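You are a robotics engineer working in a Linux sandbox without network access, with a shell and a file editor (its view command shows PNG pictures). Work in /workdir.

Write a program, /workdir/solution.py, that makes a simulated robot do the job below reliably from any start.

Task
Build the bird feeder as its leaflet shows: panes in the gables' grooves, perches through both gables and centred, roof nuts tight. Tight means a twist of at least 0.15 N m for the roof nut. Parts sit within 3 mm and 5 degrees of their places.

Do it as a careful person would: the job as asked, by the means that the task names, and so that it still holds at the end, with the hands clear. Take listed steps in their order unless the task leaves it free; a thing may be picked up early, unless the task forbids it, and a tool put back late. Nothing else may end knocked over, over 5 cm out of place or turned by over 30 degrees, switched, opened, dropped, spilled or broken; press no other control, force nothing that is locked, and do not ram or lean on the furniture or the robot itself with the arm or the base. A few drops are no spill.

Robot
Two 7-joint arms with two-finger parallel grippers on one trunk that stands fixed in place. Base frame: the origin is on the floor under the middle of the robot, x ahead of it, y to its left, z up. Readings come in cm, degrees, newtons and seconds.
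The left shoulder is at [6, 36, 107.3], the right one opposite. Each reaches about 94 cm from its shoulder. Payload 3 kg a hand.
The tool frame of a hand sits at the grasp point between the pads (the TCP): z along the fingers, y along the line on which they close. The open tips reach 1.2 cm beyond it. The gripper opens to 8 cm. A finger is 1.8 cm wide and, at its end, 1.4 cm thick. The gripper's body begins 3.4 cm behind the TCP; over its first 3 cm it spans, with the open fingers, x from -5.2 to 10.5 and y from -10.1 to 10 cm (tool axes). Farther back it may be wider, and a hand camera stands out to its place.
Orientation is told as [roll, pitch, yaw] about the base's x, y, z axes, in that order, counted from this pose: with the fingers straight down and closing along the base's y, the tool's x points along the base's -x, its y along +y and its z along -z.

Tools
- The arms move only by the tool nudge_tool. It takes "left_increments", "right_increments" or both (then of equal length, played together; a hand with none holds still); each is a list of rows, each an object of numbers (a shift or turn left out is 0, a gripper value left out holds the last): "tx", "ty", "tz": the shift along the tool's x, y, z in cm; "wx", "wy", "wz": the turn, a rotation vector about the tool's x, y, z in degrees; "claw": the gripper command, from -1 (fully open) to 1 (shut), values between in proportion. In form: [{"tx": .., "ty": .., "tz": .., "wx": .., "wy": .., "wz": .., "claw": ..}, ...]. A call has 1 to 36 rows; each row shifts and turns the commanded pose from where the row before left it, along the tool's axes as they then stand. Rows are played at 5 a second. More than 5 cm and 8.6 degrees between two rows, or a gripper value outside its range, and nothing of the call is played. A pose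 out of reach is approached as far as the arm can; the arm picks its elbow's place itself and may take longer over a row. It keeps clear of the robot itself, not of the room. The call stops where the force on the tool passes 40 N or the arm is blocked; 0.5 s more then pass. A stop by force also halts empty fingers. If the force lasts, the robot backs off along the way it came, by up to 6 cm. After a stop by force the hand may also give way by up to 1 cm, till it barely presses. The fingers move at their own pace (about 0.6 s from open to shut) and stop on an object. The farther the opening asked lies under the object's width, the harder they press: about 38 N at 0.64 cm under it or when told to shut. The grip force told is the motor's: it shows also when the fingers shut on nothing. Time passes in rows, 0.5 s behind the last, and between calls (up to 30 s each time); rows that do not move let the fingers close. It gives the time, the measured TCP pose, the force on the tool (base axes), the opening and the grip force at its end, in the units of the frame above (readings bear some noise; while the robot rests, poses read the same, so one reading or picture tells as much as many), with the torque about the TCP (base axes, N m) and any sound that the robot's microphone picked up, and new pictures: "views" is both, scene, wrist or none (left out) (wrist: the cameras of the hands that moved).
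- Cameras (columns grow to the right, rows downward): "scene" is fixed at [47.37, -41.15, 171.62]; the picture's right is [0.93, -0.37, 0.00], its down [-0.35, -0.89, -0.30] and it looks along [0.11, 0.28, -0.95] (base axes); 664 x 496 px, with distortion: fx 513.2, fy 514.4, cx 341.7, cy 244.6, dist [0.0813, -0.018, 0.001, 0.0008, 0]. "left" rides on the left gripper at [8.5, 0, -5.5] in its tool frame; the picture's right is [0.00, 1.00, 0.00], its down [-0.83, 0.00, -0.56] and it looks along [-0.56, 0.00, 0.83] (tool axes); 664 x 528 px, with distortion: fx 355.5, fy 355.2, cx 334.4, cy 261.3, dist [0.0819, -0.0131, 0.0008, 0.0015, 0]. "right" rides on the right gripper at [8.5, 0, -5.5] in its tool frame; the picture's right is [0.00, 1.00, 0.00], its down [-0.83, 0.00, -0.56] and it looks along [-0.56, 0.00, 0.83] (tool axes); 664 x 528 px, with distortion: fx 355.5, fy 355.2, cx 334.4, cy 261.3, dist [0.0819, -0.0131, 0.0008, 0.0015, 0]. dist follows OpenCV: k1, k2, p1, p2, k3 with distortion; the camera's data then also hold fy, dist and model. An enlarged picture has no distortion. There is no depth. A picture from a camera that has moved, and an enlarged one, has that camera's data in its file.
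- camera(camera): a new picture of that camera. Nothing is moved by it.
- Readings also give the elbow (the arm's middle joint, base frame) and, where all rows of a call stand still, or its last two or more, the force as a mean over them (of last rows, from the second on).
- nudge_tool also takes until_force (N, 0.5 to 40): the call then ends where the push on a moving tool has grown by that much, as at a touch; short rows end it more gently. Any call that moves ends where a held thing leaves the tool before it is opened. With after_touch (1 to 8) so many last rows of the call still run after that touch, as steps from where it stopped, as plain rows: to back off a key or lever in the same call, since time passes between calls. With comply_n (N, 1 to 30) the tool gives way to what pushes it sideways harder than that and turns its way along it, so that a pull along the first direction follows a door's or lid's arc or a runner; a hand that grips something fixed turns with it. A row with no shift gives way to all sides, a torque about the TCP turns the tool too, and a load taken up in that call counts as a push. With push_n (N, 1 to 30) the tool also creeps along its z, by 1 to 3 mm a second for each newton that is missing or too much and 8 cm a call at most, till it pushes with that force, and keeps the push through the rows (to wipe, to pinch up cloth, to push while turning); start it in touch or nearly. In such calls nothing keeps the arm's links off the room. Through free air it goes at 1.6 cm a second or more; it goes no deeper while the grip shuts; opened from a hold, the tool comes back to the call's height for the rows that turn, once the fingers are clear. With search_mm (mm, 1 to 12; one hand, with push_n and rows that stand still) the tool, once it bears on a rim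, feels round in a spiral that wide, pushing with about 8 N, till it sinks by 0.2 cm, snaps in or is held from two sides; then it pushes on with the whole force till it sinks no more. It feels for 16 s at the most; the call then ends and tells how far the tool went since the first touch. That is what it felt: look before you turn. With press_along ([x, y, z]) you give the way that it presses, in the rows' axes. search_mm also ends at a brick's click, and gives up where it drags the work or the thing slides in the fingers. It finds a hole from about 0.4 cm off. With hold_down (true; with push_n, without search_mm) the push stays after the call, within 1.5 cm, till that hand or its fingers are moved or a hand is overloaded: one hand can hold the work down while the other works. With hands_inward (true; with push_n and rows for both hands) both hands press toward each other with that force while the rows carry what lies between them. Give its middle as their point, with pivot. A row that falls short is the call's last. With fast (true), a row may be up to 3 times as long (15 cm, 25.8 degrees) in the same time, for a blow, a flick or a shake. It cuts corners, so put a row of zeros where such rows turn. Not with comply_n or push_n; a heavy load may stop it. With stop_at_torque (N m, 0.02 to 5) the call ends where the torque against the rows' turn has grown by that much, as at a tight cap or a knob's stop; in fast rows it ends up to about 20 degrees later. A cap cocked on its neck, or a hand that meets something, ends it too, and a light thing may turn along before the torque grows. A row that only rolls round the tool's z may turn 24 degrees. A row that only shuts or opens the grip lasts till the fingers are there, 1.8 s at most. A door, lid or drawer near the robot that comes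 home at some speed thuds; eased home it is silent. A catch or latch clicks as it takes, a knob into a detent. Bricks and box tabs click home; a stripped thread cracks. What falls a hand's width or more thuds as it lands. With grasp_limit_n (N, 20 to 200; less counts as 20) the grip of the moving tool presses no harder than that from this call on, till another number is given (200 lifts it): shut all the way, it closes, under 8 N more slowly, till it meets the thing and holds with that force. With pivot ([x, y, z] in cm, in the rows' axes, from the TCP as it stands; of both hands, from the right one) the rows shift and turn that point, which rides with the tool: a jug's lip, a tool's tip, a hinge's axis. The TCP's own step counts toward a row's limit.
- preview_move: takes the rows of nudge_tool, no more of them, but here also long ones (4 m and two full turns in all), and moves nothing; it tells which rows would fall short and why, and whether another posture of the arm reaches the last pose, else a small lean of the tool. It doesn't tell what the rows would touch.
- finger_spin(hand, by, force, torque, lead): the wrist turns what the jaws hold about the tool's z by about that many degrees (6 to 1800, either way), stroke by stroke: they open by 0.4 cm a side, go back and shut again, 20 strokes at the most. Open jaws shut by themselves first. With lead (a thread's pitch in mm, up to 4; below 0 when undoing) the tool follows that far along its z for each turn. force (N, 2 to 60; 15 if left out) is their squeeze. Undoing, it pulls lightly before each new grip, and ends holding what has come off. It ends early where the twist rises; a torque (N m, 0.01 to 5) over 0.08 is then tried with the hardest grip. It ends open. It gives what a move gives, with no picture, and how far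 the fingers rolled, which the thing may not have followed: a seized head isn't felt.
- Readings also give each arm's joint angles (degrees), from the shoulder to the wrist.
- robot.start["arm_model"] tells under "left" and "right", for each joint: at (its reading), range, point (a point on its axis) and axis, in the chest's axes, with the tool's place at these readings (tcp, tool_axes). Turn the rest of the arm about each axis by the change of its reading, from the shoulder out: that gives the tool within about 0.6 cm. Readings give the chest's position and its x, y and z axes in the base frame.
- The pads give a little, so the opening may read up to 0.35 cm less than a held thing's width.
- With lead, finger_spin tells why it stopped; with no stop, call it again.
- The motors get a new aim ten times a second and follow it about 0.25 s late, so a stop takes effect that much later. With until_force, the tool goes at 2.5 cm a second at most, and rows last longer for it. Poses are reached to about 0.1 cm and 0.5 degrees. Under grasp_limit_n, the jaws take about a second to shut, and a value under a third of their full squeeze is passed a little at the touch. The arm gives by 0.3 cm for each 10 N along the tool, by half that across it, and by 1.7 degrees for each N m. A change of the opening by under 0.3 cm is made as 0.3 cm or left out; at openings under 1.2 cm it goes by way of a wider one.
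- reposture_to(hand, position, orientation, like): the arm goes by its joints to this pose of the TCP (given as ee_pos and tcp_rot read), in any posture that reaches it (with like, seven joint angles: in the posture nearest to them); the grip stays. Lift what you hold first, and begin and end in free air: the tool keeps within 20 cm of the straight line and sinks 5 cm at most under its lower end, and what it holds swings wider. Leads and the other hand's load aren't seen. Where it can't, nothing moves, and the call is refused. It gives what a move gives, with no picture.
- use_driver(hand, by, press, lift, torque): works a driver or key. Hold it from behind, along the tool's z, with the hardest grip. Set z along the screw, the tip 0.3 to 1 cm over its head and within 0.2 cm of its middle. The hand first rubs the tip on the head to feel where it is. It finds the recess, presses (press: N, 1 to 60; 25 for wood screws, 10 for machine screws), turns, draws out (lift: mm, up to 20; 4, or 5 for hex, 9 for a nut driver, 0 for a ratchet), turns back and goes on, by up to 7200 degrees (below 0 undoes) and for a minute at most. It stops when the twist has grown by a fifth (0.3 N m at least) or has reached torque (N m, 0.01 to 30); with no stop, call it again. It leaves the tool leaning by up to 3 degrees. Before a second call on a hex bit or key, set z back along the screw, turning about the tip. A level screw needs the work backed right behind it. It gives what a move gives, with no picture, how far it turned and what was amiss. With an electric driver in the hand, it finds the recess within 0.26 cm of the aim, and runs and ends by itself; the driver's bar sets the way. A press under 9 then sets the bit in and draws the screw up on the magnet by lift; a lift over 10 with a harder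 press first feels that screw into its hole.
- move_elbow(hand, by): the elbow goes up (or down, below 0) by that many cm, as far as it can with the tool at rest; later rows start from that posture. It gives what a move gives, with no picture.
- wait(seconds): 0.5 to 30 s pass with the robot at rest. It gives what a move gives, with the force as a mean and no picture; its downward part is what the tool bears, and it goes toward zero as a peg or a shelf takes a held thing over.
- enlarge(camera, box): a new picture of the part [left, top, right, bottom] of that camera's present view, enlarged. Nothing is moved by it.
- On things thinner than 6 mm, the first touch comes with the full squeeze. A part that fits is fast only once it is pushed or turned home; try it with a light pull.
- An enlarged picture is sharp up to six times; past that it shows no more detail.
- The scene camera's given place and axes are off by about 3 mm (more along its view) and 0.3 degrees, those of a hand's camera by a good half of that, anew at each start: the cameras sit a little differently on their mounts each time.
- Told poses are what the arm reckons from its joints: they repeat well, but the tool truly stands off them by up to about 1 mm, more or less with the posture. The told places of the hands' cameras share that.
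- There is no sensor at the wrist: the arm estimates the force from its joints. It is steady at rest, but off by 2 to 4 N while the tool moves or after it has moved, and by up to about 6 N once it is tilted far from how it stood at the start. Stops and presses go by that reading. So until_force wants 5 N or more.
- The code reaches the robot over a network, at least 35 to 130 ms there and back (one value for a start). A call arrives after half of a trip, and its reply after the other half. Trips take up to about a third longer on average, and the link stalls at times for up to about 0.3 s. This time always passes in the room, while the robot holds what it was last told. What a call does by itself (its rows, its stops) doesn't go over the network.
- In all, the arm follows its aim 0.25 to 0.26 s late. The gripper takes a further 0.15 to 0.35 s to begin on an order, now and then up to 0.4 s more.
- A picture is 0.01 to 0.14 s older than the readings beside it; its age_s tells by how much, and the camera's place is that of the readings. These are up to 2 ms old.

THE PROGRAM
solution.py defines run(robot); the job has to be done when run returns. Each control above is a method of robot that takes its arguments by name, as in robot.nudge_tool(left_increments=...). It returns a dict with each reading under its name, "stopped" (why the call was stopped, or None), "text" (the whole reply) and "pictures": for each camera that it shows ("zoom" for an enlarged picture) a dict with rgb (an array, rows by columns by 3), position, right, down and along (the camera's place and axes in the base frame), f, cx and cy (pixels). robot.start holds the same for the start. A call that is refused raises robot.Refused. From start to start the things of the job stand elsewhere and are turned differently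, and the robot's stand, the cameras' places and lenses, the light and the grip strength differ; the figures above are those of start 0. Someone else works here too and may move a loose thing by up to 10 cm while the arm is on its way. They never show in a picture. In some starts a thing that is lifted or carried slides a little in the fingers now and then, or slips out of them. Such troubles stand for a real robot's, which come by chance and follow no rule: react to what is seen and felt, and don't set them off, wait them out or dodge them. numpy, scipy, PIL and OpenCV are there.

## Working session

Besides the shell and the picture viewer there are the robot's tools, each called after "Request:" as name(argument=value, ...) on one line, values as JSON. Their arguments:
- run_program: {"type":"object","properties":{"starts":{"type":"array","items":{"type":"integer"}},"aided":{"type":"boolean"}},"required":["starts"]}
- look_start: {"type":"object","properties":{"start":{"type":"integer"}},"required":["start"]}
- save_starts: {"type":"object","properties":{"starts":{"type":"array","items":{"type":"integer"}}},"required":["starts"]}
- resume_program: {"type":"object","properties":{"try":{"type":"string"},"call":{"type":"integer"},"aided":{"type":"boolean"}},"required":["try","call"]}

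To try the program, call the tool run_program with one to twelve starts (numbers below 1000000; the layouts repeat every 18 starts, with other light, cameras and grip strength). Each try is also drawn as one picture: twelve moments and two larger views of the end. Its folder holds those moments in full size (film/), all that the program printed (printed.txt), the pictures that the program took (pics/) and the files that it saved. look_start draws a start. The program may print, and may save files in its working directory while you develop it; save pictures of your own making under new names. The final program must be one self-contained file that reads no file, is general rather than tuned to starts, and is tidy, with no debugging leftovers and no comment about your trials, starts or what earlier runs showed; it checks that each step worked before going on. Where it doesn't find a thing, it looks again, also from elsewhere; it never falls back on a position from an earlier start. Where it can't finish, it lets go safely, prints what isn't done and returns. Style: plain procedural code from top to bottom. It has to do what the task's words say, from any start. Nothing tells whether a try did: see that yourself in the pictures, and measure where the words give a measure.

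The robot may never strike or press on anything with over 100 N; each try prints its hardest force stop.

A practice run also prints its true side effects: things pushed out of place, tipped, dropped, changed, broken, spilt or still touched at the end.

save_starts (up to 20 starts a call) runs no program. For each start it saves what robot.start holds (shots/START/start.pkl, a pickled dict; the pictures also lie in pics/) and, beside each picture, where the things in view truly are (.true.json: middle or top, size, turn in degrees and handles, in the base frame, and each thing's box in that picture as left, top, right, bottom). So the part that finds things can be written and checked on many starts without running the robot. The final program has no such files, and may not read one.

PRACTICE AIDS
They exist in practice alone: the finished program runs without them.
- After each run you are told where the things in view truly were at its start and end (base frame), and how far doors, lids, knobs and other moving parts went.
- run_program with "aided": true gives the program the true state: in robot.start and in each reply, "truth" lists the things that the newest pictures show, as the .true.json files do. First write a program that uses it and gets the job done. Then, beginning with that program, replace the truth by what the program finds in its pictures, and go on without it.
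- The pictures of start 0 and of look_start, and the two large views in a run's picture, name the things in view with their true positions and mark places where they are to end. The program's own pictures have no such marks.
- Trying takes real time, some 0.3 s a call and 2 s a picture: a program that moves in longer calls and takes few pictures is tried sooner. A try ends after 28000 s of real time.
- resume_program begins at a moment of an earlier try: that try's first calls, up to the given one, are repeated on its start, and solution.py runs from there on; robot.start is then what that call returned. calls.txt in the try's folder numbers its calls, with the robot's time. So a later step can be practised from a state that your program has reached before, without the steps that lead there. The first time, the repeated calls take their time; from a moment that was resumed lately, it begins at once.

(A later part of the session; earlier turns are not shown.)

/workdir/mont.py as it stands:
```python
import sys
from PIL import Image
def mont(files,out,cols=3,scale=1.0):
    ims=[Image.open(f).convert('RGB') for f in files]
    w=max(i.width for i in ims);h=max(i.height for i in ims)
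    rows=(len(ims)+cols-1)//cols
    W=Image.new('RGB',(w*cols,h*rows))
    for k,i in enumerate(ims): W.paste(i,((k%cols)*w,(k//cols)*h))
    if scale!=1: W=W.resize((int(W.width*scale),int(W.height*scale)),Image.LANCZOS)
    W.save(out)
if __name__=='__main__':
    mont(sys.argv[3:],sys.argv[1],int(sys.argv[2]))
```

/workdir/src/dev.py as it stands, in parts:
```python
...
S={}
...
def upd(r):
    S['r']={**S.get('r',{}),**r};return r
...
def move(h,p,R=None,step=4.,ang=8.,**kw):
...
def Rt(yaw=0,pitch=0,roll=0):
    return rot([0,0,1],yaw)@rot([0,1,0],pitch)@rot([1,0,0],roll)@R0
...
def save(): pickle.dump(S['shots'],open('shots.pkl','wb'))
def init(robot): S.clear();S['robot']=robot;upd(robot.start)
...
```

```bash
cd /workdir; ls start0/pics pics shots/0/pics runs/007_start1 | head -100; python mont.py pics/m.png 3 start0/pics/000_scene.png start0/pics/000_left.png start0/pics/000_right.png; python - <<'E'
import json
for s in range(18):
    d={}
    for c in ('scene','left','right'):
        try: t=json.load(open(f'shots/{s}/pics/000_{c}.true.json'))
        except Exception as e: continue
        if s==0 and c=='scene': print(json.dumps(t)[:1500])
E
```

```text
pics:
a.png
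b.png
c.png
d.png
e.png
f.png
m0.png
m1.png
m2.png

runs/007_start1:
calls.txt
film
film.png
pics
printed.txt
shots.pkl
solution.py

shots/0/pics:
000_left.json
000_left.png
000_left.true.json
000_right.json
000_right.png
000_right.true.json
000_scene.json
000_scene.png
000_scene.true.json

start0/pics:
000_left.json
000_left.png
000_right.json
000_right.png
000_scene.json
000_scene.png
{"time_s": 0.0, "things": [{"name": "feeder floor", "centre": [70.9, -15.2, 82.3], "size": [17.0, 11.4, 16.6], "yaw": -81.0, "tilt": 0, "foot_top_z": [74.0, 90.5], "box": [357, 182, 453, 285]}, {"name": "gable", "centre": [71.0, 6.6, 80.6], "size": [1.2, 15.0, 11.9], "yaw": -10.0, "tilt": 0, "foot_top_z": [74.6, 86.5], "box": [352, 95, 375, 171]}, {"name": "seed fence", "centre": [52.5, 9.7, 76.2], "size": [11.0, 0.6, 3.2], "yaw": -100.0, "tilt": 0, "foot_top_z": [74.6, 77.8], "box": [267, 129, 281, 184]}, {"name": "window pane", "centre": [61.1, 8.2, 78.1], "size": [13.2, 0.3, 7.0], "yaw": -100.0, "tilt": 0, "foot_top_z": [74.6, 81.6], "box": [307, 106, 323, 180]}, {"name": "perch", "centre": [54.4, -39.7, 75.6], "size": [19.0, 0.9, 0.9], "yaw": -90.0, "tilt": 0, "foot_top_z": [75.2, 76.1], "box": [354, 334, 398, 439]}, {"name": "gable", "centre": [76.9, 5.6, 80.6], "size": [1.2, 15.0, 11.9], "yaw": -10.0, "tilt": 0, "foot_top_z": [74.6, 86.5], "box": [380, 89, 405, 165]}, {"name": "seed fence", "centre": [56.7, 9.0, 76.2], "size": [11.0, 0.6, 3.2], "yaw": -100.0, "tilt": 0, "foot_top_z": [74.6, 77.8], "box": [287, 125, 301, 180]}, {"name": "window pane", "centre": [65.6, 7.5, 78.1], "size": [13.2, 0.3, 7.0], "yaw": -100.0, "tilt": 0, "foot_top_z": [74.6, 81.6], "box": [330, 101, 345, 176]}, {"name": "perch", "centre": [58.6, -39.7, 75.6], "size": [19.0, 0.9, 0.9], "yaw": -90.0, "tilt":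 0, "foot_top_z": [75.2, 76.1], "box": [375, 326, 419, 430]}, {"name": "seed ramp", "centr
```

View /workdir/pics/m.png

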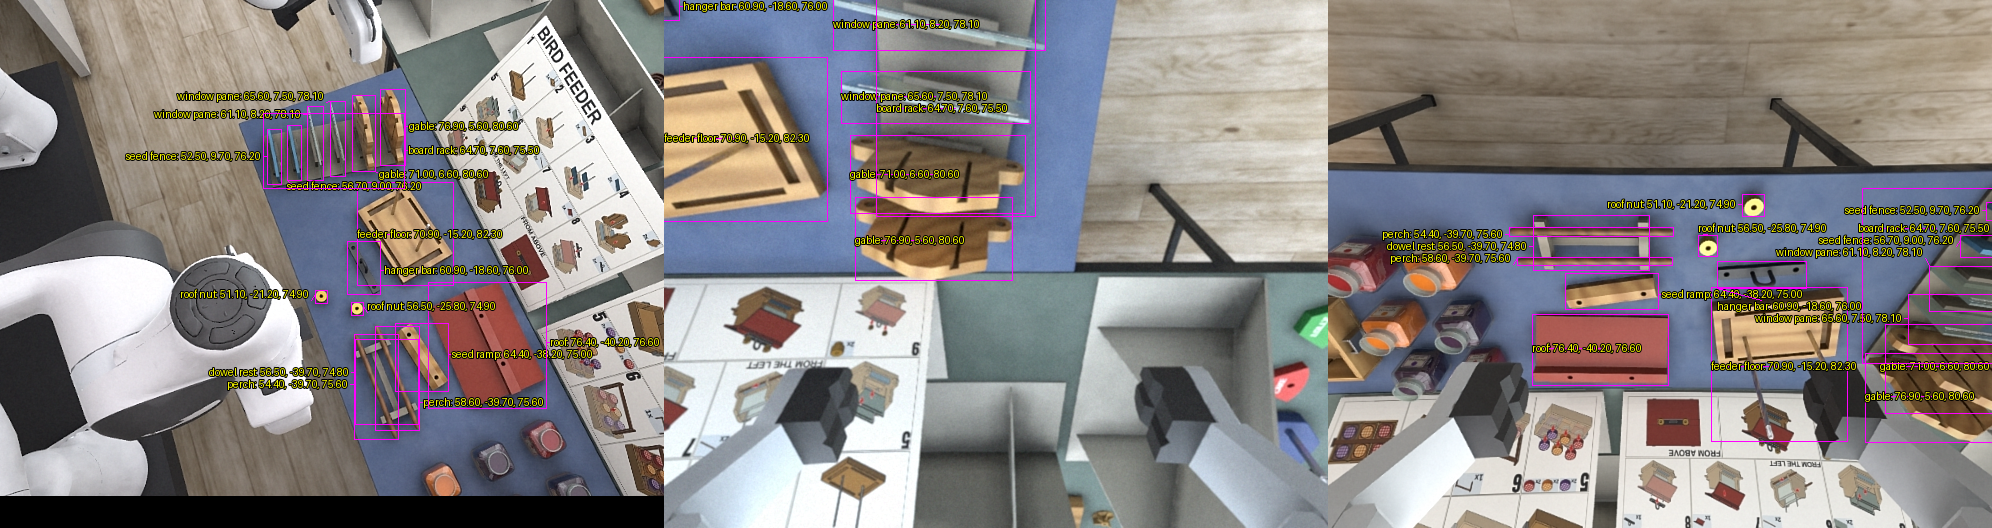

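```bash
cd /workdir; cat > lay.py <<'E'
import json,numpy as np,cv2,pickle
def things(s):
    out=[]
    for c in ('scene','left','right'):
        for t in json.load(open(f'/workdir/shots/{s}/pics/000_{c}.true.json'))['things']:
            if not any(o['name']==t['name'] and np.allclose(o['centre'],t['centre'],atol=.2) for o in out): out.append(t)
    return out
if __name__=='__main__':
    ims=[]
    col={'feeder floor':(80,170,220),'gable':(40,110,170),'seed fence':(220,140,60),'window pane':(160,220,160),'perch':(60,60,220),'seed ramp':(80,200,240),'roof':(60,60,170),'hanger bar':(0,0,0),'roof nut':(0,200,255),'board rack':(150,150,150),'dowel rest':(150,150,150)}
    for s in range(18):
        im=np.full((300,480,3),255,np.uint8)
        px=lambda P:np.stack([(25-P[...,1])*5.5,(96-P[...,0])*5.5],-1)
        for x in range(50,100,10): cv2.line(im,(0,int((96-x)*5.5)),(480,int((96-x)*5.5)),(230,230,230)); cv2.putText(im,str(x),(0,int((96-x)*5.5)),0,.35,(0,0,0))
        for y in range(-60,30,10): cv2.line(im,(int((25-y)*5.5),0),(int((25-y)*5.5),300),(230,230,230)); cv2.putText(im,str(y),(int((25-y)*5.5),295),0,.35,(0,0,0))
        T=things(s)
        for t in T:
            a=np.radians(t['yaw']);R=np.array([[np.cos(a),-np.sin(a)],[np.sin(a),np.cos(a)]]);h=np.array(t['size'][:2])/2
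            P=(np.array([[1,1],[1,-1],[-1,-1],[-1,1]])*h)@R.T+t['centre'][:2]
            cv2.polylines(im,[px(P).round().astype(np.int32)],True,col.get(t['name'],(255,0,255)),2)
        cv2.putText(im,f'{s} n={len(T)}',(400,20),0,.5,(0,0,0));cv2.rectangle(im,(0,0),(479,299),(0,0,0))
        ims.append(im)
    cv2.imwrite('pics/lay.png',np.vstack([np.hstack(ims[i:i+4]+[ims[0]*0]*(4-len(ims[i:i+4]))) for i in range(0,18,4)]))
E
python lay.py
```

```text
(no output)
```

View /workdir/pics/lay.png

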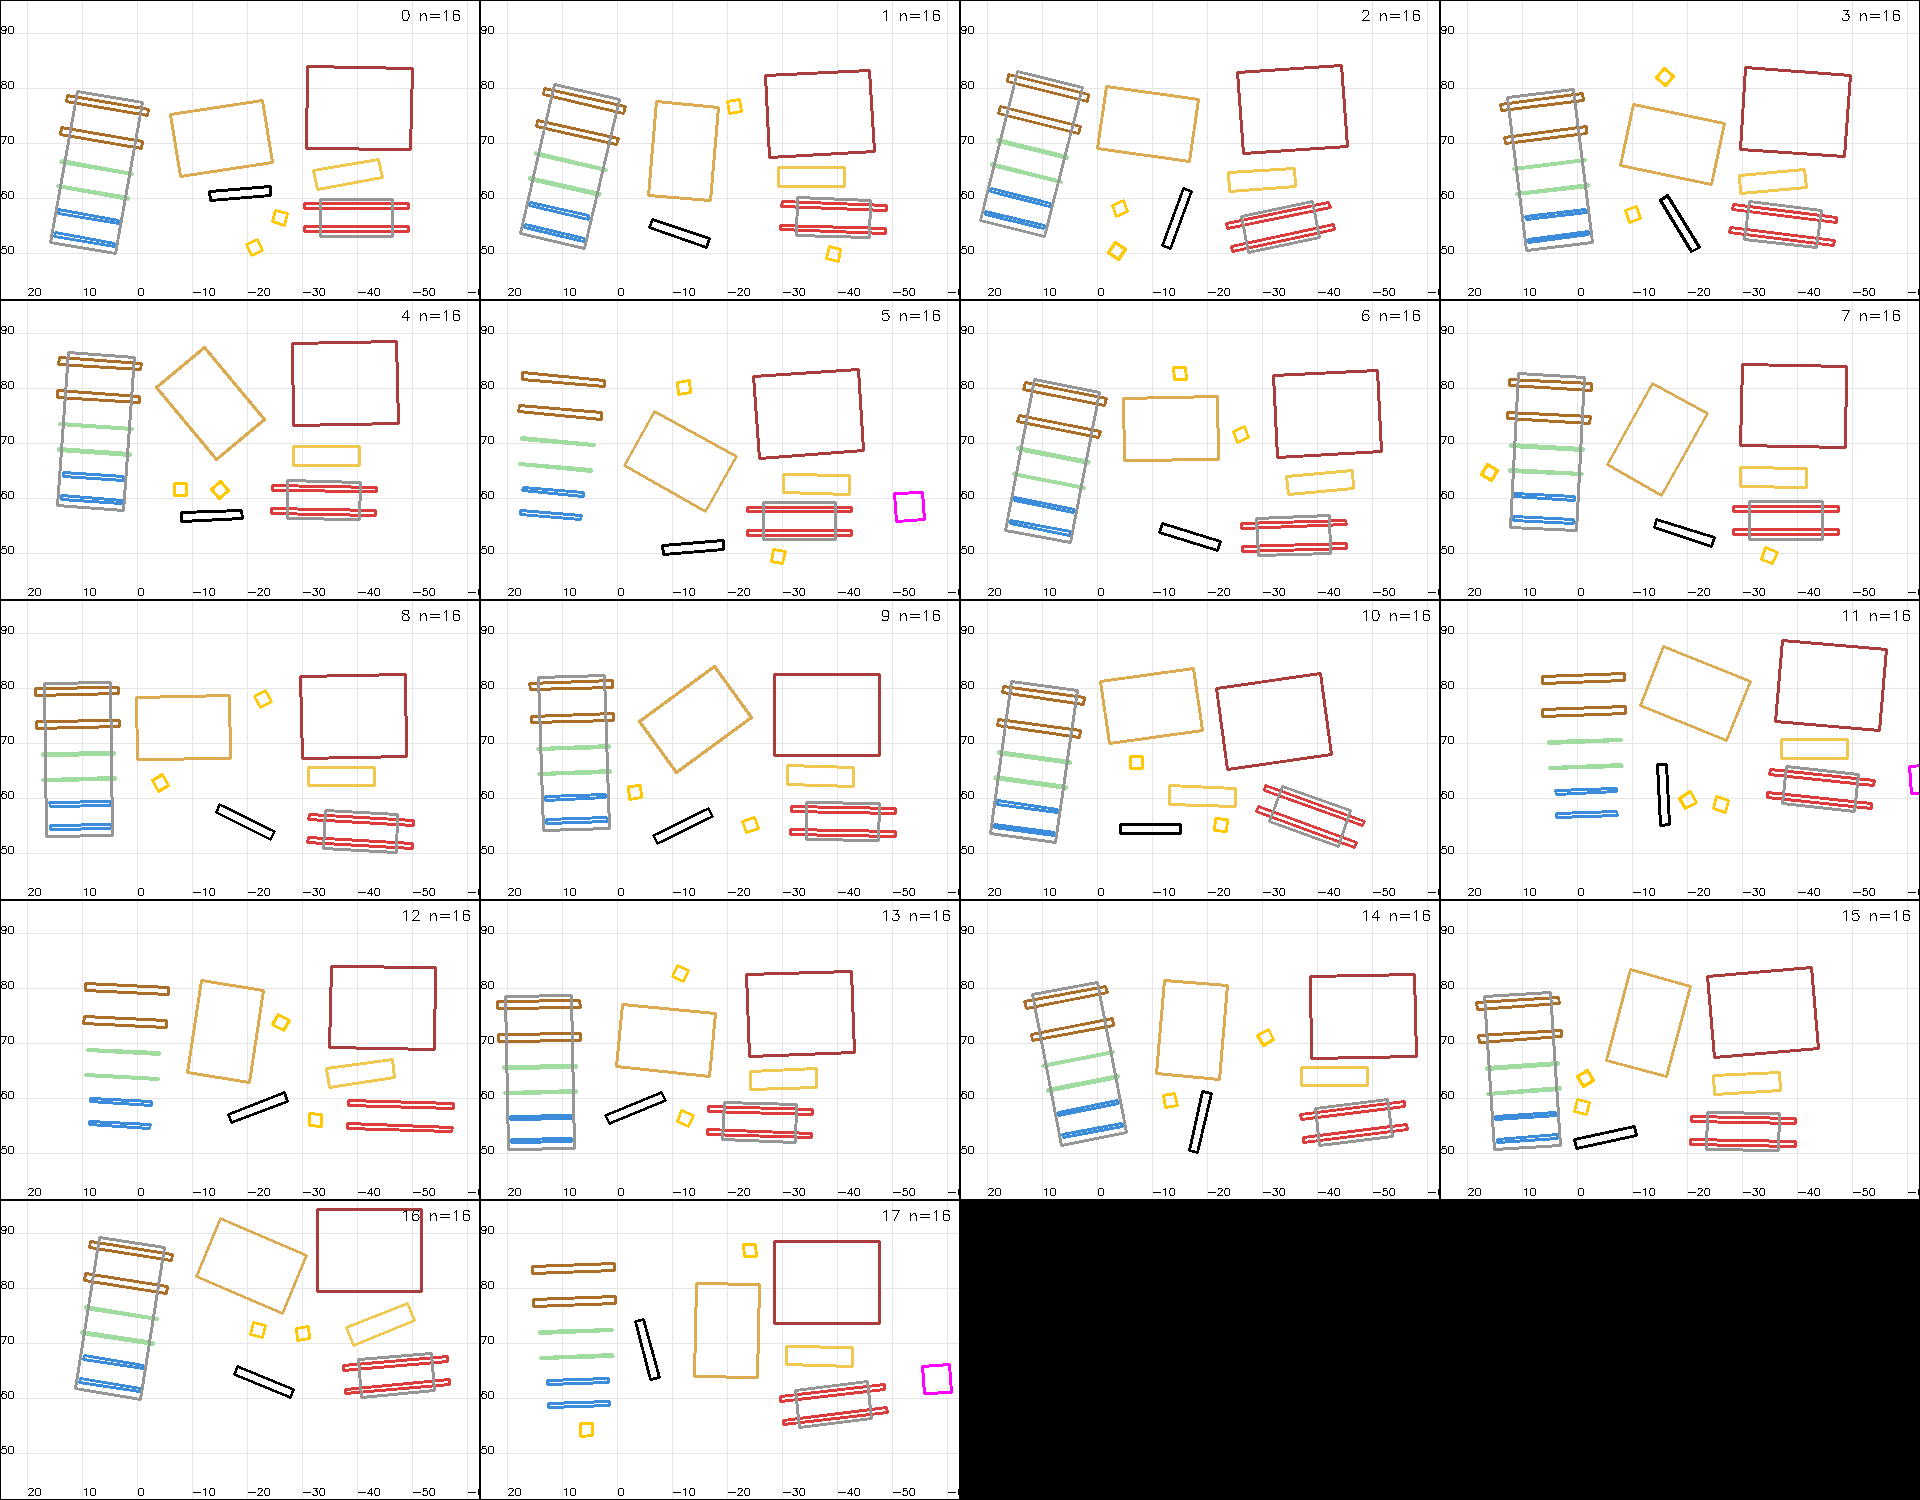

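```bash
cd /workdir; cat > src/e5.py <<'E'
def run(robot):
    init(robot)
    out={}
    def snap(h,name):
        r=upd(robot.wait(seconds=.5))
        p=robot.enlarge(camera=h,box=[0,0,664,528])['pictures']['zoom']
        out[name]=dict(pic=p,read={k:v for k,v in S['r'].items() if k not in('pictures','arm_model')},hand=h)
    move('left',[56,10,118],Rt(0,18))
    move('right',[56,-36,118],Rt(0,18))
    snap('left','L0');snap('right','R0')
    move('left',[48,35,112],Rt(0,0))
    move('right',[58,-14,118],Rt(0,22));snap('right','R1')
    pickle.dump(out,open('survey.pkl','wb'))
E
cat src/dev.py src/e5.py > solution.py
```

```text
(no output)
```

Request:
run_program(starts=[18,19,20,21,22,23,24,25,26])

```text
start 18: the program ran to its end; ended at 12 s after 10 calls; force stops 0; side effects: none; picture: runs/008_start18/film.png
truly, at the start (base frame, cm): feeder floor middle [70.9, -15.2, 82.3], turned -81.0 degrees; gable middle [71.0, 6.6, 80.6], turned -10.0 degrees; seed fence middle [52.5, 9.7, 76.2], turned -100.0 degrees; window pane middle [61.1, 8.2, 78.1], turned -100.0 degrees; perch middle [54.4, -39.7, 75.6], turned -90.0 degrees; gable middle [76.9, 5.6, 80.6], turned -10.0 degrees; seed fence middle [56.7, 9.0, 76.2], turned -100.0 degrees; window pane middle [65.6, 7.5, 78.1], turned -100.0 degrees; perch middle [58.6, -39.7, 75.6], turned -90.0 degrees; seed ramp middle [64.4, -38.2, 75.0], turned -80.0 degrees; roof middle [76.4, -40.2, 76.6], turned -91.0 degrees; hanger bar middle [60.9, -18.6, 76.0], turned -85.0 degrees; roof nut middle [51.1, -21.2, 74.9], turned 27.0 degrees; roof nut middle [56.5, -25.8, 74.9], turned 74.0 degrees; dowel rest middle [56.5, -39.7, 74.8], turned -90.0 degrees; board rack middle [64.7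, 7.6, 75.5], turned -100.0 degrees
truly, at the end (base frame, cm): feeder floor middle [70.9, -15.2, 82.3], turned -81.0 degrees; gable middle [71.0, 6.6, 80.6], turned -10.0 degrees; seed fence middle [52.5, 9.7, 76.2], turned -100.0 degrees; window pane middle [61.1, 8.2, 78.1], turned -100.0 degrees; perch middle [54.4, -39.7, 75.6], turned -90.0 degrees; gable middle [76.9, 5.6, 80.6], turned -10.0 degrees; seed fence middle [56.7, 9.0, 76.2], turned -100.0 degrees; window pane middle [65.6, 7.5, 78.1], turned -100.0 degrees; perch middle [58.6, -39.7, 75.6], turned -90.0 degrees; seed ramp middle [64.4, -38.2, 75.0], turned -80.0 degrees; roof middle [76.4, -40.2, 76.6], turned -91.0 degrees; hanger bar middle [60.9, -18.6, 76.0], turned -85.0 degrees; roof nut middle [51.1, -21.2, 74.9], turned 27.0 degrees; roof nut middle [56.5, -25.8, 74.9], turned 74.0 degrees
move left [ 56  10 118] err [ 0.05  0.03 -0.03] [-0.095  0.1    0.131] F [-0.1, 0.2, -2.1] q [19.3, 11.9, 5.9, 85.1, 6.6, 99.4, 25.5] t 1.6
move right [ 56 -36 118] err [-0.08  0.03  0.06] [ 0.19  -0.1    0.038] F [-0.3, 0.2, -0.1] q [1.1, 0.8, -1.1, 98.9, 0.1, 98.2, -0.1] t 3.0
move left [ 48  35 112] err [ 0.01 -0.02 -0.03] [-0.2    0.001 -0.4  ] F [0.5, -0.1, 0.1] q [8.0, -24.4, -6.0, 136.4, -2.4, 68.0, 3.1] t 7.8
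move right [ 58 -14 118] err [ 0.04 -0.17  0.12] [-0.093 -0.1    0.037] F [-0.9, -0.6, 0.7] q [12.7, 15.7, 8.6, 79.5, 5.6, 105.5, 21.9] t 10.4

start 19: the program ran to its end; ended at 11 s after 10 calls; force stops 0; side effects: none; picture: runs/008_start19/film.png
truly, at the start (base frame, cm): feeder floor middle [68.6, -11.9, 82.3], turned 175.0 degrees; gable middle [72.0, 7.4, 80.6], turned -13.0 degrees; seed fence middle [53.7, 11.6, 76.2], turned -103.0 degrees; window pane middle [62.2, 9.7, 78.1], turned -103.0 degrees; perch middle [54.4, -39.1, 75.6], turned -92.0 degrees; gable middle [77.8, 6.1, 80.6], turned -13.0 degrees; seed fence middle [57.8, 10.7, 76.2], turned -103.0 degrees; window pane middle [66.7, 8.6, 78.1], turned -103.0 degrees; perch middle [58.6, -39.3, 75.6], turned -92.0 degrees; seed ramp middle [63.9, -35.1, 75.0], turned -90.0 degrees; roof middle [75.4, -36.7, 76.6], turned -87.0 degrees; hanger bar middle [53.7, -11.2, 76.0], turned -109.0 degrees; roof nut middle [76.7, -21.2, 74.9], turned 7.0 degrees; roof nut middle [49.9, -39.2, 74.9], turned -13.0 degrees; board rack middle [65.8, 8.8, 75.5], turned -103.0 degrees; dowel rest middle [56.5, -39.2, 74.8], turned -92.0 degrees
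truly, at the end (base frame, cm): feeder floor middle [68.6, -11.9, 82.3], turned 175.0 degrees; gable middle [72.0, 7.4, 80.6], turned -13.0 degrees; seed fence middle [53.7, 11.6, 76.2], turned -103.0 degrees; window pane middle [62.2, 9.7, 78.1], turned -103.0 degrees; perch middle [54.4, -39.1, 75.6], turned -92.0 degrees; gable middle [77.8, 6.1, 80.6], turned -13.0 degrees; seed fence middle [57.8, 10.7, 76.2], turned -103.0 degrees; window pane middle [66.7, 8.6, 78.1], turned -103.0 degrees; perch middle [58.6, -39.3, 75.6], turned -92.0 degrees; seed ramp middle [63.9, -35.1, 75.0], turned -90.0 degrees; roof middle [75.4, -36.7, 76.6], turned -87.0 degrees; hanger bar middle [53.7, -11.2, 76.0], turned -109.0 degrees; roof nut middle [76.7, -21.2, 74.9], turned 7.0 degrees; roof nut middle [49.9, -39.2, 74.9], turned -13.0 degrees
move left [ 56  10 118] err [-0.03  0.    0.14] [-0.  -0.1 -0.1] F [-1.2, -1.5, 0.2] q [19.5, 11.8, 5.8, 84.9, 6.4, 99.5, 25.4] t 1.8
move right [ 56 -36 118] err [0.02 0.04 0.02] [ 0.  -0.2  0.1] F [-0.8, -0.7, -0.2] q [2.3, 0.8, -2.3, 98.9, 0.0, 98.1, -0.1] t 3.4
move left [ 48  35 112] err [ 0.   -0.04 -0.1 ] [-0.2  0.   0. ] F [-0.5, -1.4, 0.5] q [8.1, -24.4, -6.0, 136.5, -2.4, 67.8, 3.6] t 7.7
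move right [ 58 -14 118] err [ 0.02  0.01 -0.05] [-0.278  0.001 -0.288] F [-1.5, -2.3, 2.9] q [13.9, 15.8, 7.4, 79.5, 5.9, 105.3, 22.3] t 9.5

start 20: the program ran to its end; ended at 10 s after 10 calls; force stops 0; side effects: none; picture: runs/008_start20/film.png
truly, at the start (base frame, cm): feeder floor middle [73.6, -9.1, 82.3], turned -98.0 degrees; gable middle [74.3, 10.6, 80.6], turned -14.0 degrees; seed fence middle [56.1, 15.1, 76.2], turned -104.0 degrees; window pane middle [64.6, 13.0, 78.1], turned -104.0 degrees; perch middle [52.8, -33.7, 75.6], turned -78.0 degrees; gable middle [80.1, 9.1, 80.6], turned -14.0 degrees; seed fence middle [60.2, 14.1, 76.2], turned -104.0 degrees; window pane middle [69.0, 11.9, 78.1], turned -104.0 degrees; perch middle [56.9, -32.8, 75.6], turned -78.0 degrees; seed ramp middle [63.4, -29.8, 75.0], turned 94.0 degrees; roof middle [76.2, -35.4, 76.6], turned -86.0 degrees; hanger bar middle [56.4, -14.4, 76.0], turned -20.0 degrees; roof nut middle [58.2, -4.0, 74.9], turned 22.0 degrees; roof nut middle [50.5, -3.4, 74.9], turned 54.0 degrees; dowel rest middle [54.8, -33.2, 74.8], turned -78.0 degrees; apricot jam jar middle [58.5, -53.0, 77.3], turned -86.0 degrees
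truly, at the end (base frame, cm): feeder floor middle [73.6, -9.1, 82.3], turned -98.0 degrees; gable middle [74.3, 10.6, 80.6], turned -14.0 degrees; seed fence middle [56.1, 15.1, 76.2], turned -104.0 degrees; window pane middle [64.6, 13.0, 78.1], turned -104.0 degrees; perch middle [52.8, -33.7, 75.6], turned -78.0 degrees; gable middle [80.1, 9.1, 80.6], turned -14.0 degrees; seed fence middle [60.2, 14.1, 76.2], turned -104.0 degrees; window pane middle [69.0, 11.9, 78.1], turned -104.0 degrees; perch middle [56.9, -32.8, 75.6], turned -78.0 degrees; seed ramp middle [63.4, -29.8, 75.0], turned 94.0 degrees; roof middle [76.2, -35.4, 76.6], turned -86.0 degrees; hanger bar middle [56.4, -14.4, 76.0], turned -20.0 degrees; roof nut middle [58.2, -4.0, 74.9], turned 22.0 degrees; roof nut middle [50.5, -3.4, 74.9], turned 54.0 degrees
move left [ 56  10 118] err [-0.06  0.06  0.01] [ 0.285 -0.3   -0.192] F [-0.1, -0.1, -0.7] q [19.2, 11.6, 6.2, 85.4, 6.1, 99.2, 25.5] t 1.4
move right [ 56 -36 118] err [ 0.01 -0.05  0.08] [ 0.095 -0.2    0.069] F [-1.4, -0.5, -0.9] q [2.5, 0.8, -2.6, 98.9, 0.1, 98.1, -0.2] t 3.0
move left [ 48  35 112] err [-0.13 -0.08 -0.05] [-0.4   -0.101  0.2  ] F [0.8, -2.3, -0.2] q [7.7, -24.7, -5.7, 136.7, -2.1, 67.8, 3.6] t 7.2
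move right [ 58 -14 118] err [-0.06  0.03  0.05] [-0.464 -0.098 -0.213] F [-1.4, -1.6, -0.9] q [14.1, 15.7, 7.2, 79.5, 5.8, 105.4, 22.2] t 9.0

start 21: the program ran to its end; ended at 11 s after 10 calls; force stops 0; side effects: none; picture: runs/008_start21/film.png
truly, at the start (base frame, cm): feeder floor middle [69.8, -17.2, 82.3], turned -102.0 degrees; gable middle [71.5, 5.9, 80.6], turned 7.0 degrees; seed fence middle [53.0, 3.5, 76.2], turned -83.0 degrees; window pane middle [61.6, 4.6, 78.1], turned -83.0 degrees; perch middle [53.1, -37.1, 75.6], turned -97.0 degrees; gable middle [77.5, 6.6, 80.6], turned 7.0 degrees; seed fence middle [57.1, 4.0, 76.2], turned -83.0 degrees; window pane middle [66.2, 5.2, 78.1], turned -83.0 degrees; perch middle [57.3, -37.6, 75.6], turned -97.0 degrees; seed ramp middle [63.1, -35.4, 75.0], turned -85.0 degrees; roof middle [75.7, -39.5, 76.6], turned -94.0 degrees; hanger bar middle [55.4, -18.5, 76.0], turned -149.0 degrees; roof nut middle [82.1, -15.8, 74.9], turned 50.0 degrees; roof nut middle [57.1, -10.0, 74.9], turned -70.0 degrees; board rack middle [65.2, 5.1, 75.5], turned -83.0 degrees; dowel rest middle [55.2, -37.3, 74.8], turned -97.0 degrees
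truly, at the end (base frame, cm): feeder floor middle [69.8, -17.2, 82.3], turned -102.0 degrees; gable middle [71.5, 5.9, 80.6], turned 7.0 degrees; seed fence middle [53.0, 3.5, 76.2], turned -83.0 degrees; window pane middle [61.6, 4.6, 78.1], turned -83.0 degrees; perch middle [53.1, -37.1, 75.6], turned -97.0 degrees; gable middle [77.5, 6.6, 80.6], turned 7.0 degrees; seed fence middle [57.1, 4.0, 76.2], turned -83.0 degrees; window pane middle [66.2, 5.2, 78.1], turned -83.0 degrees; perch middle [57.3, -37.6, 75.6], turned -97.0 degrees; seed ramp middle [63.1, -35.4, 75.0], turned -85.0 degrees; roof middle [75.7, -39.5, 76.6], turned -94.0 degrees; hanger bar middle [55.4, -18.5, 76.0], turned -149.0 degrees; roof nut middle [82.1, -15.8, 74.9], turned 50.0 degrees; roof nut middle [57.1, -10.0, 74.9], turned -70.0 degrees
move left [ 56  10 118] err [0.   0.   0.02] [-0.19  -0.3    0.061] F [-2.0, -1.2, 0.0] q [18.6, 11.5, 6.8, 85.5, 6.4, 98.9, 25.6] t 1.6
move right [ 56 -36 118] err [-0.01  0.05  0.02] [-0.19  -0.2   -0.039] F [-1.6, 0.5, 0.6] q [-1.0, 0.8, 1.1, 98.9, -0.2, 98.1, 0.2] t 3.4
move left [ 48  35 112] err [-0.01  0.05  0.08] [-0.2  0.  -0.1] F [0.8, -1.8, 0.2] q [7.2, -24.4, -5.3, 136.3, -2.1, 68.0, 3.0] t 7.8
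move right [ 58 -14 118] err [ 0.05 -0.04  0.06] [ 0.093  0.2   -0.038] F [-2.1, 1.8, -1.0] q [11.0, 16.0, 10.7, 79.2, 5.4, 105.6, 22.4] t 9.6

start 22: the program ran to its end; ended at 11 s after 10 calls; force stops 0; side effects: none; picture: runs/008_start22/film.png
truly, at the start (base frame, cm): feeder floor middle [77.3, -13.2, 82.3], turned -140.0 degrees; gable middle [78.5, 7.2, 80.6], turned -4.0 degrees; seed fence middle [59.8, 8.4, 76.2], turned -94.0 degrees; window pane middle [68.5, 7.9, 78.1], turned -94.0 degrees; perch middle [57.6, -33.7, 75.6], turned -91.0 degrees; gable middle [84.5, 6.9, 80.6], turned -4.0 degrees; seed fence middle [64.0, 8.1, 76.2], turned -94.0 degrees; window pane middle [73.1, 7.6, 78.1], turned -94.0 degrees; perch middle [61.8, -33.9, 75.6], turned -91.0 degrees; seed ramp middle [67.7, -34.2, 75.0], turned -90.0 degrees; roof middle [80.9, -37.7, 76.6], turned -89.0 degrees; hanger bar middle [56.9, -13.4, 76.0], turned -88.0 degrees; roof nut middle [61.6, -7.7, 74.9], turned 1.0 degrees; roof nut middle [61.5, -14.9, 74.9], turned -47.0 degrees; dowel rest middle [59.7, -33.8, 74.8], turned -91.0 degrees; board rack middle [72.2, 7.6, 75.5], turned -94.0 degrees
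truly, at the end (base frame, cm): feeder floor middle [77.3, -13.2, 82.3], turned -140.0 degrees; gable middle [78.5, 7.2, 80.6], turned -4.0 degrees; seed fence middle [59.8, 8.4, 76.2], turned -94.0 degrees; window pane middle [68.5, 7.9, 78.1], turned -94.0 degrees; perch middle [57.6, -33.7, 75.6], turned -91.0 degrees; gable middle [84.5, 6.9, 80.6], turned -4.0 degrees; seed fence middle [64.0, 8.1, 76.2], turned -94.0 degrees; window pane middle [73.1, 7.6, 78.1], turned -94.0 degrees; perch middle [61.8, -33.9, 75.6], turned -91.0 degrees; seed ramp middle [67.7, -34.2, 75.0], turned -90.0 degrees; roof middle [80.9, -37.7, 76.6], turned -89.0 degrees; hanger bar middle [56.9, -13.4, 76.0], turned -88.0 degrees; roof nut middle [61.6, -7.7, 74.9], turned 1.0 degrees; roof nut middle [61.5, -14.9, 74.9], turned -47.0 degrees
move left [ 56  10 118] err [ 0.03 -0.02  0.07] [-0.095 -0.1   -0.169] F [0.6, -0.2, -1.4] q [19.2, 11.8, 6.2, 85.1, 6.4, 99.3, 25.4] t 1.7
move right [ 56 -36 118] err [-0.04 -0.05  0.01] [ 0.286 -0.3    0.108] F [-2.1, 0.2, -1.0] q [0.5, 0.7, -0.6, 99.1, 0.2, 97.9, -0.3] t 3.4
move left [ 48  35 112] err [-0.02 -0.1   0.01] [ 0.1 -0.  -0.1] F [0.6, -0.7, -0.5] q [7.8, -24.5, -5.6, 136.4, -2.6, 68.0, 3.5] t 8.0
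move right [ 58 -14 118] err [ 0.05  0.   -0.01] [-0.37   0.101 -0.25 ] F [-1.0, -0.6, 0.6] q [12.4, 16.1, 9.2, 79.1, 5.4, 105.6, 22.6] t 9.8

start 23: the program ran to its end; ended at 11 s after 10 calls; force stops 0; side effects: none; picture: runs/008_start23/film.png
truly, at the start (base frame, cm): feeder floor middle [66.8, -11.3, 82.3], turned 61.0 degrees; gable middle [75.7, 10.5, 80.6], turned -5.0 degrees; seed fence middle [57.0, 12.2, 76.2], turned -95.0 degrees; window pane middle [65.7, 11.4, 78.1], turned -95.0 degrees; perch middle [53.8, -33.0, 75.6], turned -90.0 degrees; gable middle [81.6, 9.9, 80.6], turned -5.0 degrees; seed fence middle [61.2, 11.8, 76.2], turned -95.0 degrees; window pane middle [70.3, 10.9, 78.1], turned -95.0 degrees; perch middle [58.0, -33.0, 75.6], turned -90.0 degrees; seed ramp middle [62.6, -36.1, 75.0], turned -91.0 degrees; roof middle [75.4, -34.7, 76.6], turned -86.0 degrees; hanger bar middle [51.1, -13.7, 76.0], turned -85.0 degrees; roof nut middle [49.5, -29.1, 74.9], turned -10.0 degrees; roof nut middle [80.2, -12.0, 74.9], turned -81.0 degrees; board rack middle [69.3, 11.0, 75.5], turned -95.0 degrees; dowel rest middle [55.9, -33.0, 74.8], turned -90.0 degrees
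truly, at the end (base frame, cm): feeder floor middle [66.8, -11.3, 82.3], turned 61.0 degrees; gable middle [75.7, 10.5, 80.6], turned -5.0 degrees; seed fence middle [57.0, 12.2, 76.2], turned -95.0 degrees; window pane middle [65.7, 11.4, 78.1], turned -95.0 degrees; perch middle [53.8, -33.0, 75.6], turned -90.0 degrees; gable middle [81.6, 9.9, 80.6], turned -5.0 degrees; seed fence middle [61.2, 11.8, 76.2], turned -95.0 degrees; window pane middle [70.3, 10.9, 78.1], turned -95.0 degrees; perch middle [58.0, -33.0, 75.6], turned -90.0 degrees; seed ramp middle [62.6, -36.1, 75.0], turned -91.0 degrees; roof middle [75.4, -34.7, 76.6], turned -86.0 degrees; hanger bar middle [51.1, -13.7, 76.0], turned -85.0 degrees; roof nut middle [49.5, -29.1, 74.9], turned -10.0 degrees; roof nut middle [80.2, -12.0, 74.9], turned -81.0 degrees
move left [ 56  10 118] err [-0.06  0.04  0.05] [ 0.096 -0.4    0.169] F [1.1, 0.9, -1.0] q [19.3, 11.5, 6.2, 85.4, 6.2, 99.0, 25.8] t 1.6
move right [ 56 -36 118] err [-0.01  0.02 -0.02] [0.095 0.    0.069] F [-2.8, 1.5, 0.3] q [0.9, 0.9, -0.9, 98.9, 0.0, 98.2, -0.1] t 3.3
move left [ 48  35 112] err [ 0.02  0.03 -0.12] [-0.299  0.301 -0.199] F [0.7, -0.3, 0.7] q [7.8, -24.2, -5.9, 136.3, -2.2, 68.1, 3.0] t 7.5
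move right [ 58 -14 118] err [ 0.06 -0.03  0.03] [-0.186 -0.2   -0.225] F [-3.1, -1.5, 2.4] q [12.7, 15.8, 8.7, 79.5, 5.6, 105.3, 22.4] t 10.1

start 24: the program ran to its end; ended at 11 s after 10 calls; force stops 0; side effects: none; picture: runs/008_start24/film.png
truly, at the start (base frame, cm): feeder floor middle [72.7, -13.3, 82.3], turned -89.0 degrees; gable middle [73.1, 7.1, 80.6], turned -11.0 degrees; seed fence middle [54.7, 10.5, 76.2], turned -101.0 degrees; window pane middle [63.2, 8.9, 78.1], turned -101.0 degrees; perch middle [51.1, -35.7, 75.6], turned -88.0 degrees; gable middle [79.0, 6.0, 80.6], turned -11.0 degrees; seed fence middle [58.8, 9.8, 76.2], turned -101.0 degrees; window pane middle [67.8, 8.1, 78.1], turned -101.0 degrees; perch middle [55.3, -35.6, 75.6], turned -88.0 degrees; seed ramp middle [62.9, -40.4, 75.0], turned -85.0 degrees; roof middle [75.4, -41.7, 76.6], turned -87.0 degrees; hanger bar middle [53.0, -16.7, 76.0], turned -107.0 degrees; roof nut middle [82.7, -14.9, 74.9], turned 91.0 degrees; roof nut middle [71.7, -26.0, 74.9], turned 24.0 degrees; dowel rest middle [53.2, -35.6, 74.8], turned -88.0 degrees; board rack middle [66.8, 8.3, 75.5], turned -101.0 degrees
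truly, at the end (base frame, cm): feeder floor middle [72.7, -13.3, 82.3], turned -89.0 degrees; gable middle [73.1, 7.1, 80.6], turned -11.0 degrees; seed fence middle [54.7, 10.5, 76.2], turned -101.0 degrees; window pane middle [63.2, 8.9, 78.1], turned -101.0 degrees; perch middle [51.1, -35.7, 75.6], turned -88.0 degrees; gable middle [79.0, 6.0, 80.6], turned -11.0 degrees; seed fence middle [58.8, 9.8, 76.2], turned -101.0 degrees; window pane middle [67.8, 8.1, 78.1], turned -101.0 degrees; perch middle [55.3, -35.6, 75.6], turned -88.0 degrees; seed ramp middle [62.9, -40.4, 75.0], turned -85.0 degrees; roof middle [75.4, -41.7, 76.6], turned -87.0 degrees; hanger bar middle [53.0, -16.7, 76.0], turned -107.0 degrees; roof nut middle [82.7, -14.9, 74.9], turned 91.0 degrees; roof nut middle [71.7, -26.0, 74.9], turned 24.0 degrees
move left [ 56  10 118] err [-0.01  0.   -0.02] [-0.  -0.2 -0.1] F [-0.8, -0.9, -1.0] q [20.5, 11.7, 4.7, 85.3, 6.6, 99.2, 25.3] t 1.4
move right [ 56 -36 118] err [ 0.03 -0.06  0.07] [ 0.095 -0.1    0.269] F [-0.8, -1.0, 0.9] q [0.5, 1.0, -0.6, 98.7, 0.0, 98.2, -0.3] t 3.0
move left [ 48  35 112] err [ 0.   -0.07  0.  ] [-0.2 -0.1 -0. ] F [-1.0, -0.4, -0.8] q [9.1, -24.5, -6.8, 136.4, -2.8, 67.9, 4.0] t 8.1
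move right [ 58 -14 118] err [0.09 0.03 0.05] [ 0.093  0.1   -0.238] F [-0.5, -1.1, 1.6] q [12.3, 16.0, 9.1, 79.3, 5.8, 105.4, 22.3] t 10.0

start 25: the program ran to its end; ended at 11 s after 10 calls; force stops 0; side effects: none; picture: runs/008_start25/film.png
truly, at the start (base frame, cm): feeder floor middle [70.8, -14.4, 82.3], turned -29.0 degrees; gable middle [74.7, 5.3, 80.6], turned -3.0 degrees; seed fence middle [56.1, 6.3, 76.2], turned -93.0 degrees; window pane middle [64.8, 5.8, 78.1], turned -93.0 degrees; perch middle [53.9, -37.8, 75.6], turned -90.0 degrees; gable middle [80.7, 5.0, 80.6], turned -3.0 degrees; seed fence middle [60.3, 6.1, 76.2], turned -93.0 degrees; window pane middle [69.3, 5.6, 78.1], turned -93.0 degrees; perch middle [58.1, -37.8, 75.6], turned -90.0 degrees; seed ramp middle [63.8, -35.6, 75.0], turned -91.0 degrees; roof middle [76.8, -39.2, 76.6], turned -91.0 degrees; hanger bar middle [53.8, -19.3, 76.0], turned -108.0 degrees; roof nut middle [64.7, 16.1, 74.9], turned -31.0 degrees; roof nut middle [49.6, -34.8, 74.9], turned -21.0 degrees; board rack middle [68.4, 5.6, 75.5], turned -93.0 degrees; dowel rest middle [56.0, -37.8, 74.8], turned -90.0 degrees
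truly, at the end (base frame, cm): feeder floor middle [70.8, -14.4, 82.3], turned -29.0 degrees; gable middle [74.7, 5.3, 80.6], turned -3.0 degrees; seed fence middle [56.1, 6.3, 76.2], turned -93.0 degrees; window pane middle [64.8, 5.8, 78.1], turned -93.0 degrees; perch middle [53.9, -37.8, 75.6], turned -90.0 degrees; gable middle [80.7, 5.0, 80.6], turned -3.0 degrees; seed fence middle [60.3, 6.1, 76.2], turned -93.0 degrees; window pane middle [69.3, 5.6, 78.1], turned -93.0 degrees; perch middle [58.1, -37.8, 75.6], turned -90.0 degrees; seed ramp middle [63.8, -35.6, 75.0], turned -91.0 degrees; roof middle [76.8, -39.2, 76.6], turned -91.0 degrees; hanger bar middle [53.8, -19.3, 76.0], turned -108.0 degrees; roof nut middle [64.7, 16.1, 74.9], turned -31.0 degrees; roof nut middle [49.6, -34.8, 74.9], turned -21.0 degrees
move left [ 56  10 118] err [ 0.02  0.02 -0.02] [ 0.095 -0.1    0.069] F [-0.1, 0.3, 0.8] q [13.1, 12.0, 13.2, 85.2, 5.2, 99.2, 26.6] t 1.9
move right [ 56 -36 118] err [-0.02  0.06  0.06] [ 0.19  -0.    -0.162] F [0.0, -1.1, -0.6] q [1.8, 0.9, -1.9, 98.7, 0.2, 98.3, 0.1] t 3.4
move left [ 48  35 112] err [-0.04 -0.04 -0.05] [-0.2 -0.1 -0.2] F [-1.1, 2.0, 0.8] q [1.7, -24.4, -0.3, 136.6, 0.1, 67.7, 1.2] t 8.2
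move right [ 58 -14 118] err [-0.05  0.   -0.02] [-0.093 -0.2    0.137] F [-1.7, -1.2, 0.1] q [13.4, 15.5, 8.0, 79.9, 5.8, 105.0, 21.9] t 10.0

start 26: the program ran to its end; ended at 11 s after 10 calls; force stops 0; side effects: none; picture: runs/008_start26/film.png
truly, at the start (base frame, cm): feeder floor middle [72.9, -8.3, 82.3], turned 91.0 degrees; gable middle [73.5, 10.9, 80.6], turned 1.0 degrees; seed fence middle [54.8, 10.4, 76.2], turned -89.0 degrees; window pane middle [63.5, 10.7, 78.1], turned -89.0 degrees; perch middle [51.9, -40.4, 75.6], turned -93.0 degrees; gable middle [79.5, 11.1, 80.6], turned 1.0 degrees; seed fence middle [59.0, 10.5, 76.2], turned -89.0 degrees; window pane middle [68.1, 10.8, 78.1], turned -89.0 degrees; perch middle [56.1, -40.6, 75.6], turned -93.0 degrees; seed ramp middle [64.0, -37.0, 75.0], turned -90.0 degrees; roof middle [74.9, -39.2, 76.6], turned -89.0 degrees; hanger bar middle [55.7, -19.5, 76.0], turned 64.0 degrees; roof nut middle [62.8, -4.1, 74.9], turned -151.0 degrees; roof nut middle [78.1, -22.7, 74.9], turned 28.0 degrees; board rack middle [67.1, 10.8, 75.5], turned -89.0 degrees; dowel rest middle [54.0, -40.5, 74.8], turned -93.0 degrees
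truly, at the end (base frame, cm): feeder floor middle [72.9, -8.3, 82.3], turned 91.0 degrees; gable middle [73.5, 10.9, 80.6], turned 1.0 degrees; seed fence middle [54.8, 10.4, 76.2], turned -89.0 degrees; window pane middle [63.5, 10.7, 78.1], turned -89.0 degrees; perch middle [51.9, -40.4, 75.6], turned -93.0 degrees; gable middle [79.5, 11.1, 80.6], turned 1.0 degrees; seed fence middle [59.0, 10.5, 76.2], turned -89.0 degrees; window pane middle [68.1, 10.8, 78.1], turned -89.0 degrees; perch middle [56.1, -40.6, 75.6], turned -93.0 degrees; seed ramp middle [64.0, -37.0, 75.0], turned -90.0 degrees; roof middle [74.9, -39.2, 76.6], turned -89.0 degrees; hanger bar middle [55.7, -19.5, 76.0], turned 64.0 degrees; roof nut middle [62.8, -4.1, 74.9], turned -151.0 degrees; roof nut middle [78.1, -22.7, 74.9], turned 28.0 degrees
move left [ 56  10 118] err [-0.03  0.05  0.01] [-0.  -0.2 -0.1] F [-0.8, 0.3, 0.1] q [20.4, 11.6, 4.8, 85.3, 6.5, 99.2, 25.2] t 1.6
move right [ 56 -36 118] err [ 0.03  0.   -0.02] [0.  0.  0.1] F [0.8, 0.6, 0.4] q [0.9, 1.0, -0.9, 98.8, 0.0, 98.2, -0.1] t 3.5
move left [ 48  35 112] err [-0.03 -0.05 -0.1 ] [-0.3  0.1  0.1] F [1.1, 0.5, 0.3] q [9.0, -24.4, -6.8, 136.5, -2.7, 67.9, 3.8] t 7.7
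move right [ 58 -14 118] err [0.01 0.04 0.  ] [-0.279 -0.199 -0.288] F [0.5, 0.7, -0.1] q [12.7, 15.8, 8.8, 79.6, 5.5, 105.2, 22.5] t 9.5
```

```bash
cd /workdir; python - <<'E'
import pickle,numpy as np
from PIL import Image
ims=[]
for s in (18,20,22,23):
    D=pickle.load(open(f'runs/008_start{s}/survey.pkl','rb'))
    ims.append(np.hstack([D[k]['pic']['rgb'] for k in ('L0','R1','R0')]))
print({k:v for k,v in D['L0']['pic'].items() if k!='rgb'})
Image.fromarray(np.vstack(ims[:3])).save('pics/a.png')
E
```

```text
{'position': array([ 49.57,   9.99, 125.8 ]), 'right': array([-0.0022,  1.    ,  0.0033]), 'down': array([0.959 , 0.0012, 0.2834]), 'along': array([ 0.2834,  0.0037, -0.959 ]), 'f': 365.8, 'cx': 335.2, 'cy': 259.6, 'age_s': 0.05}
```

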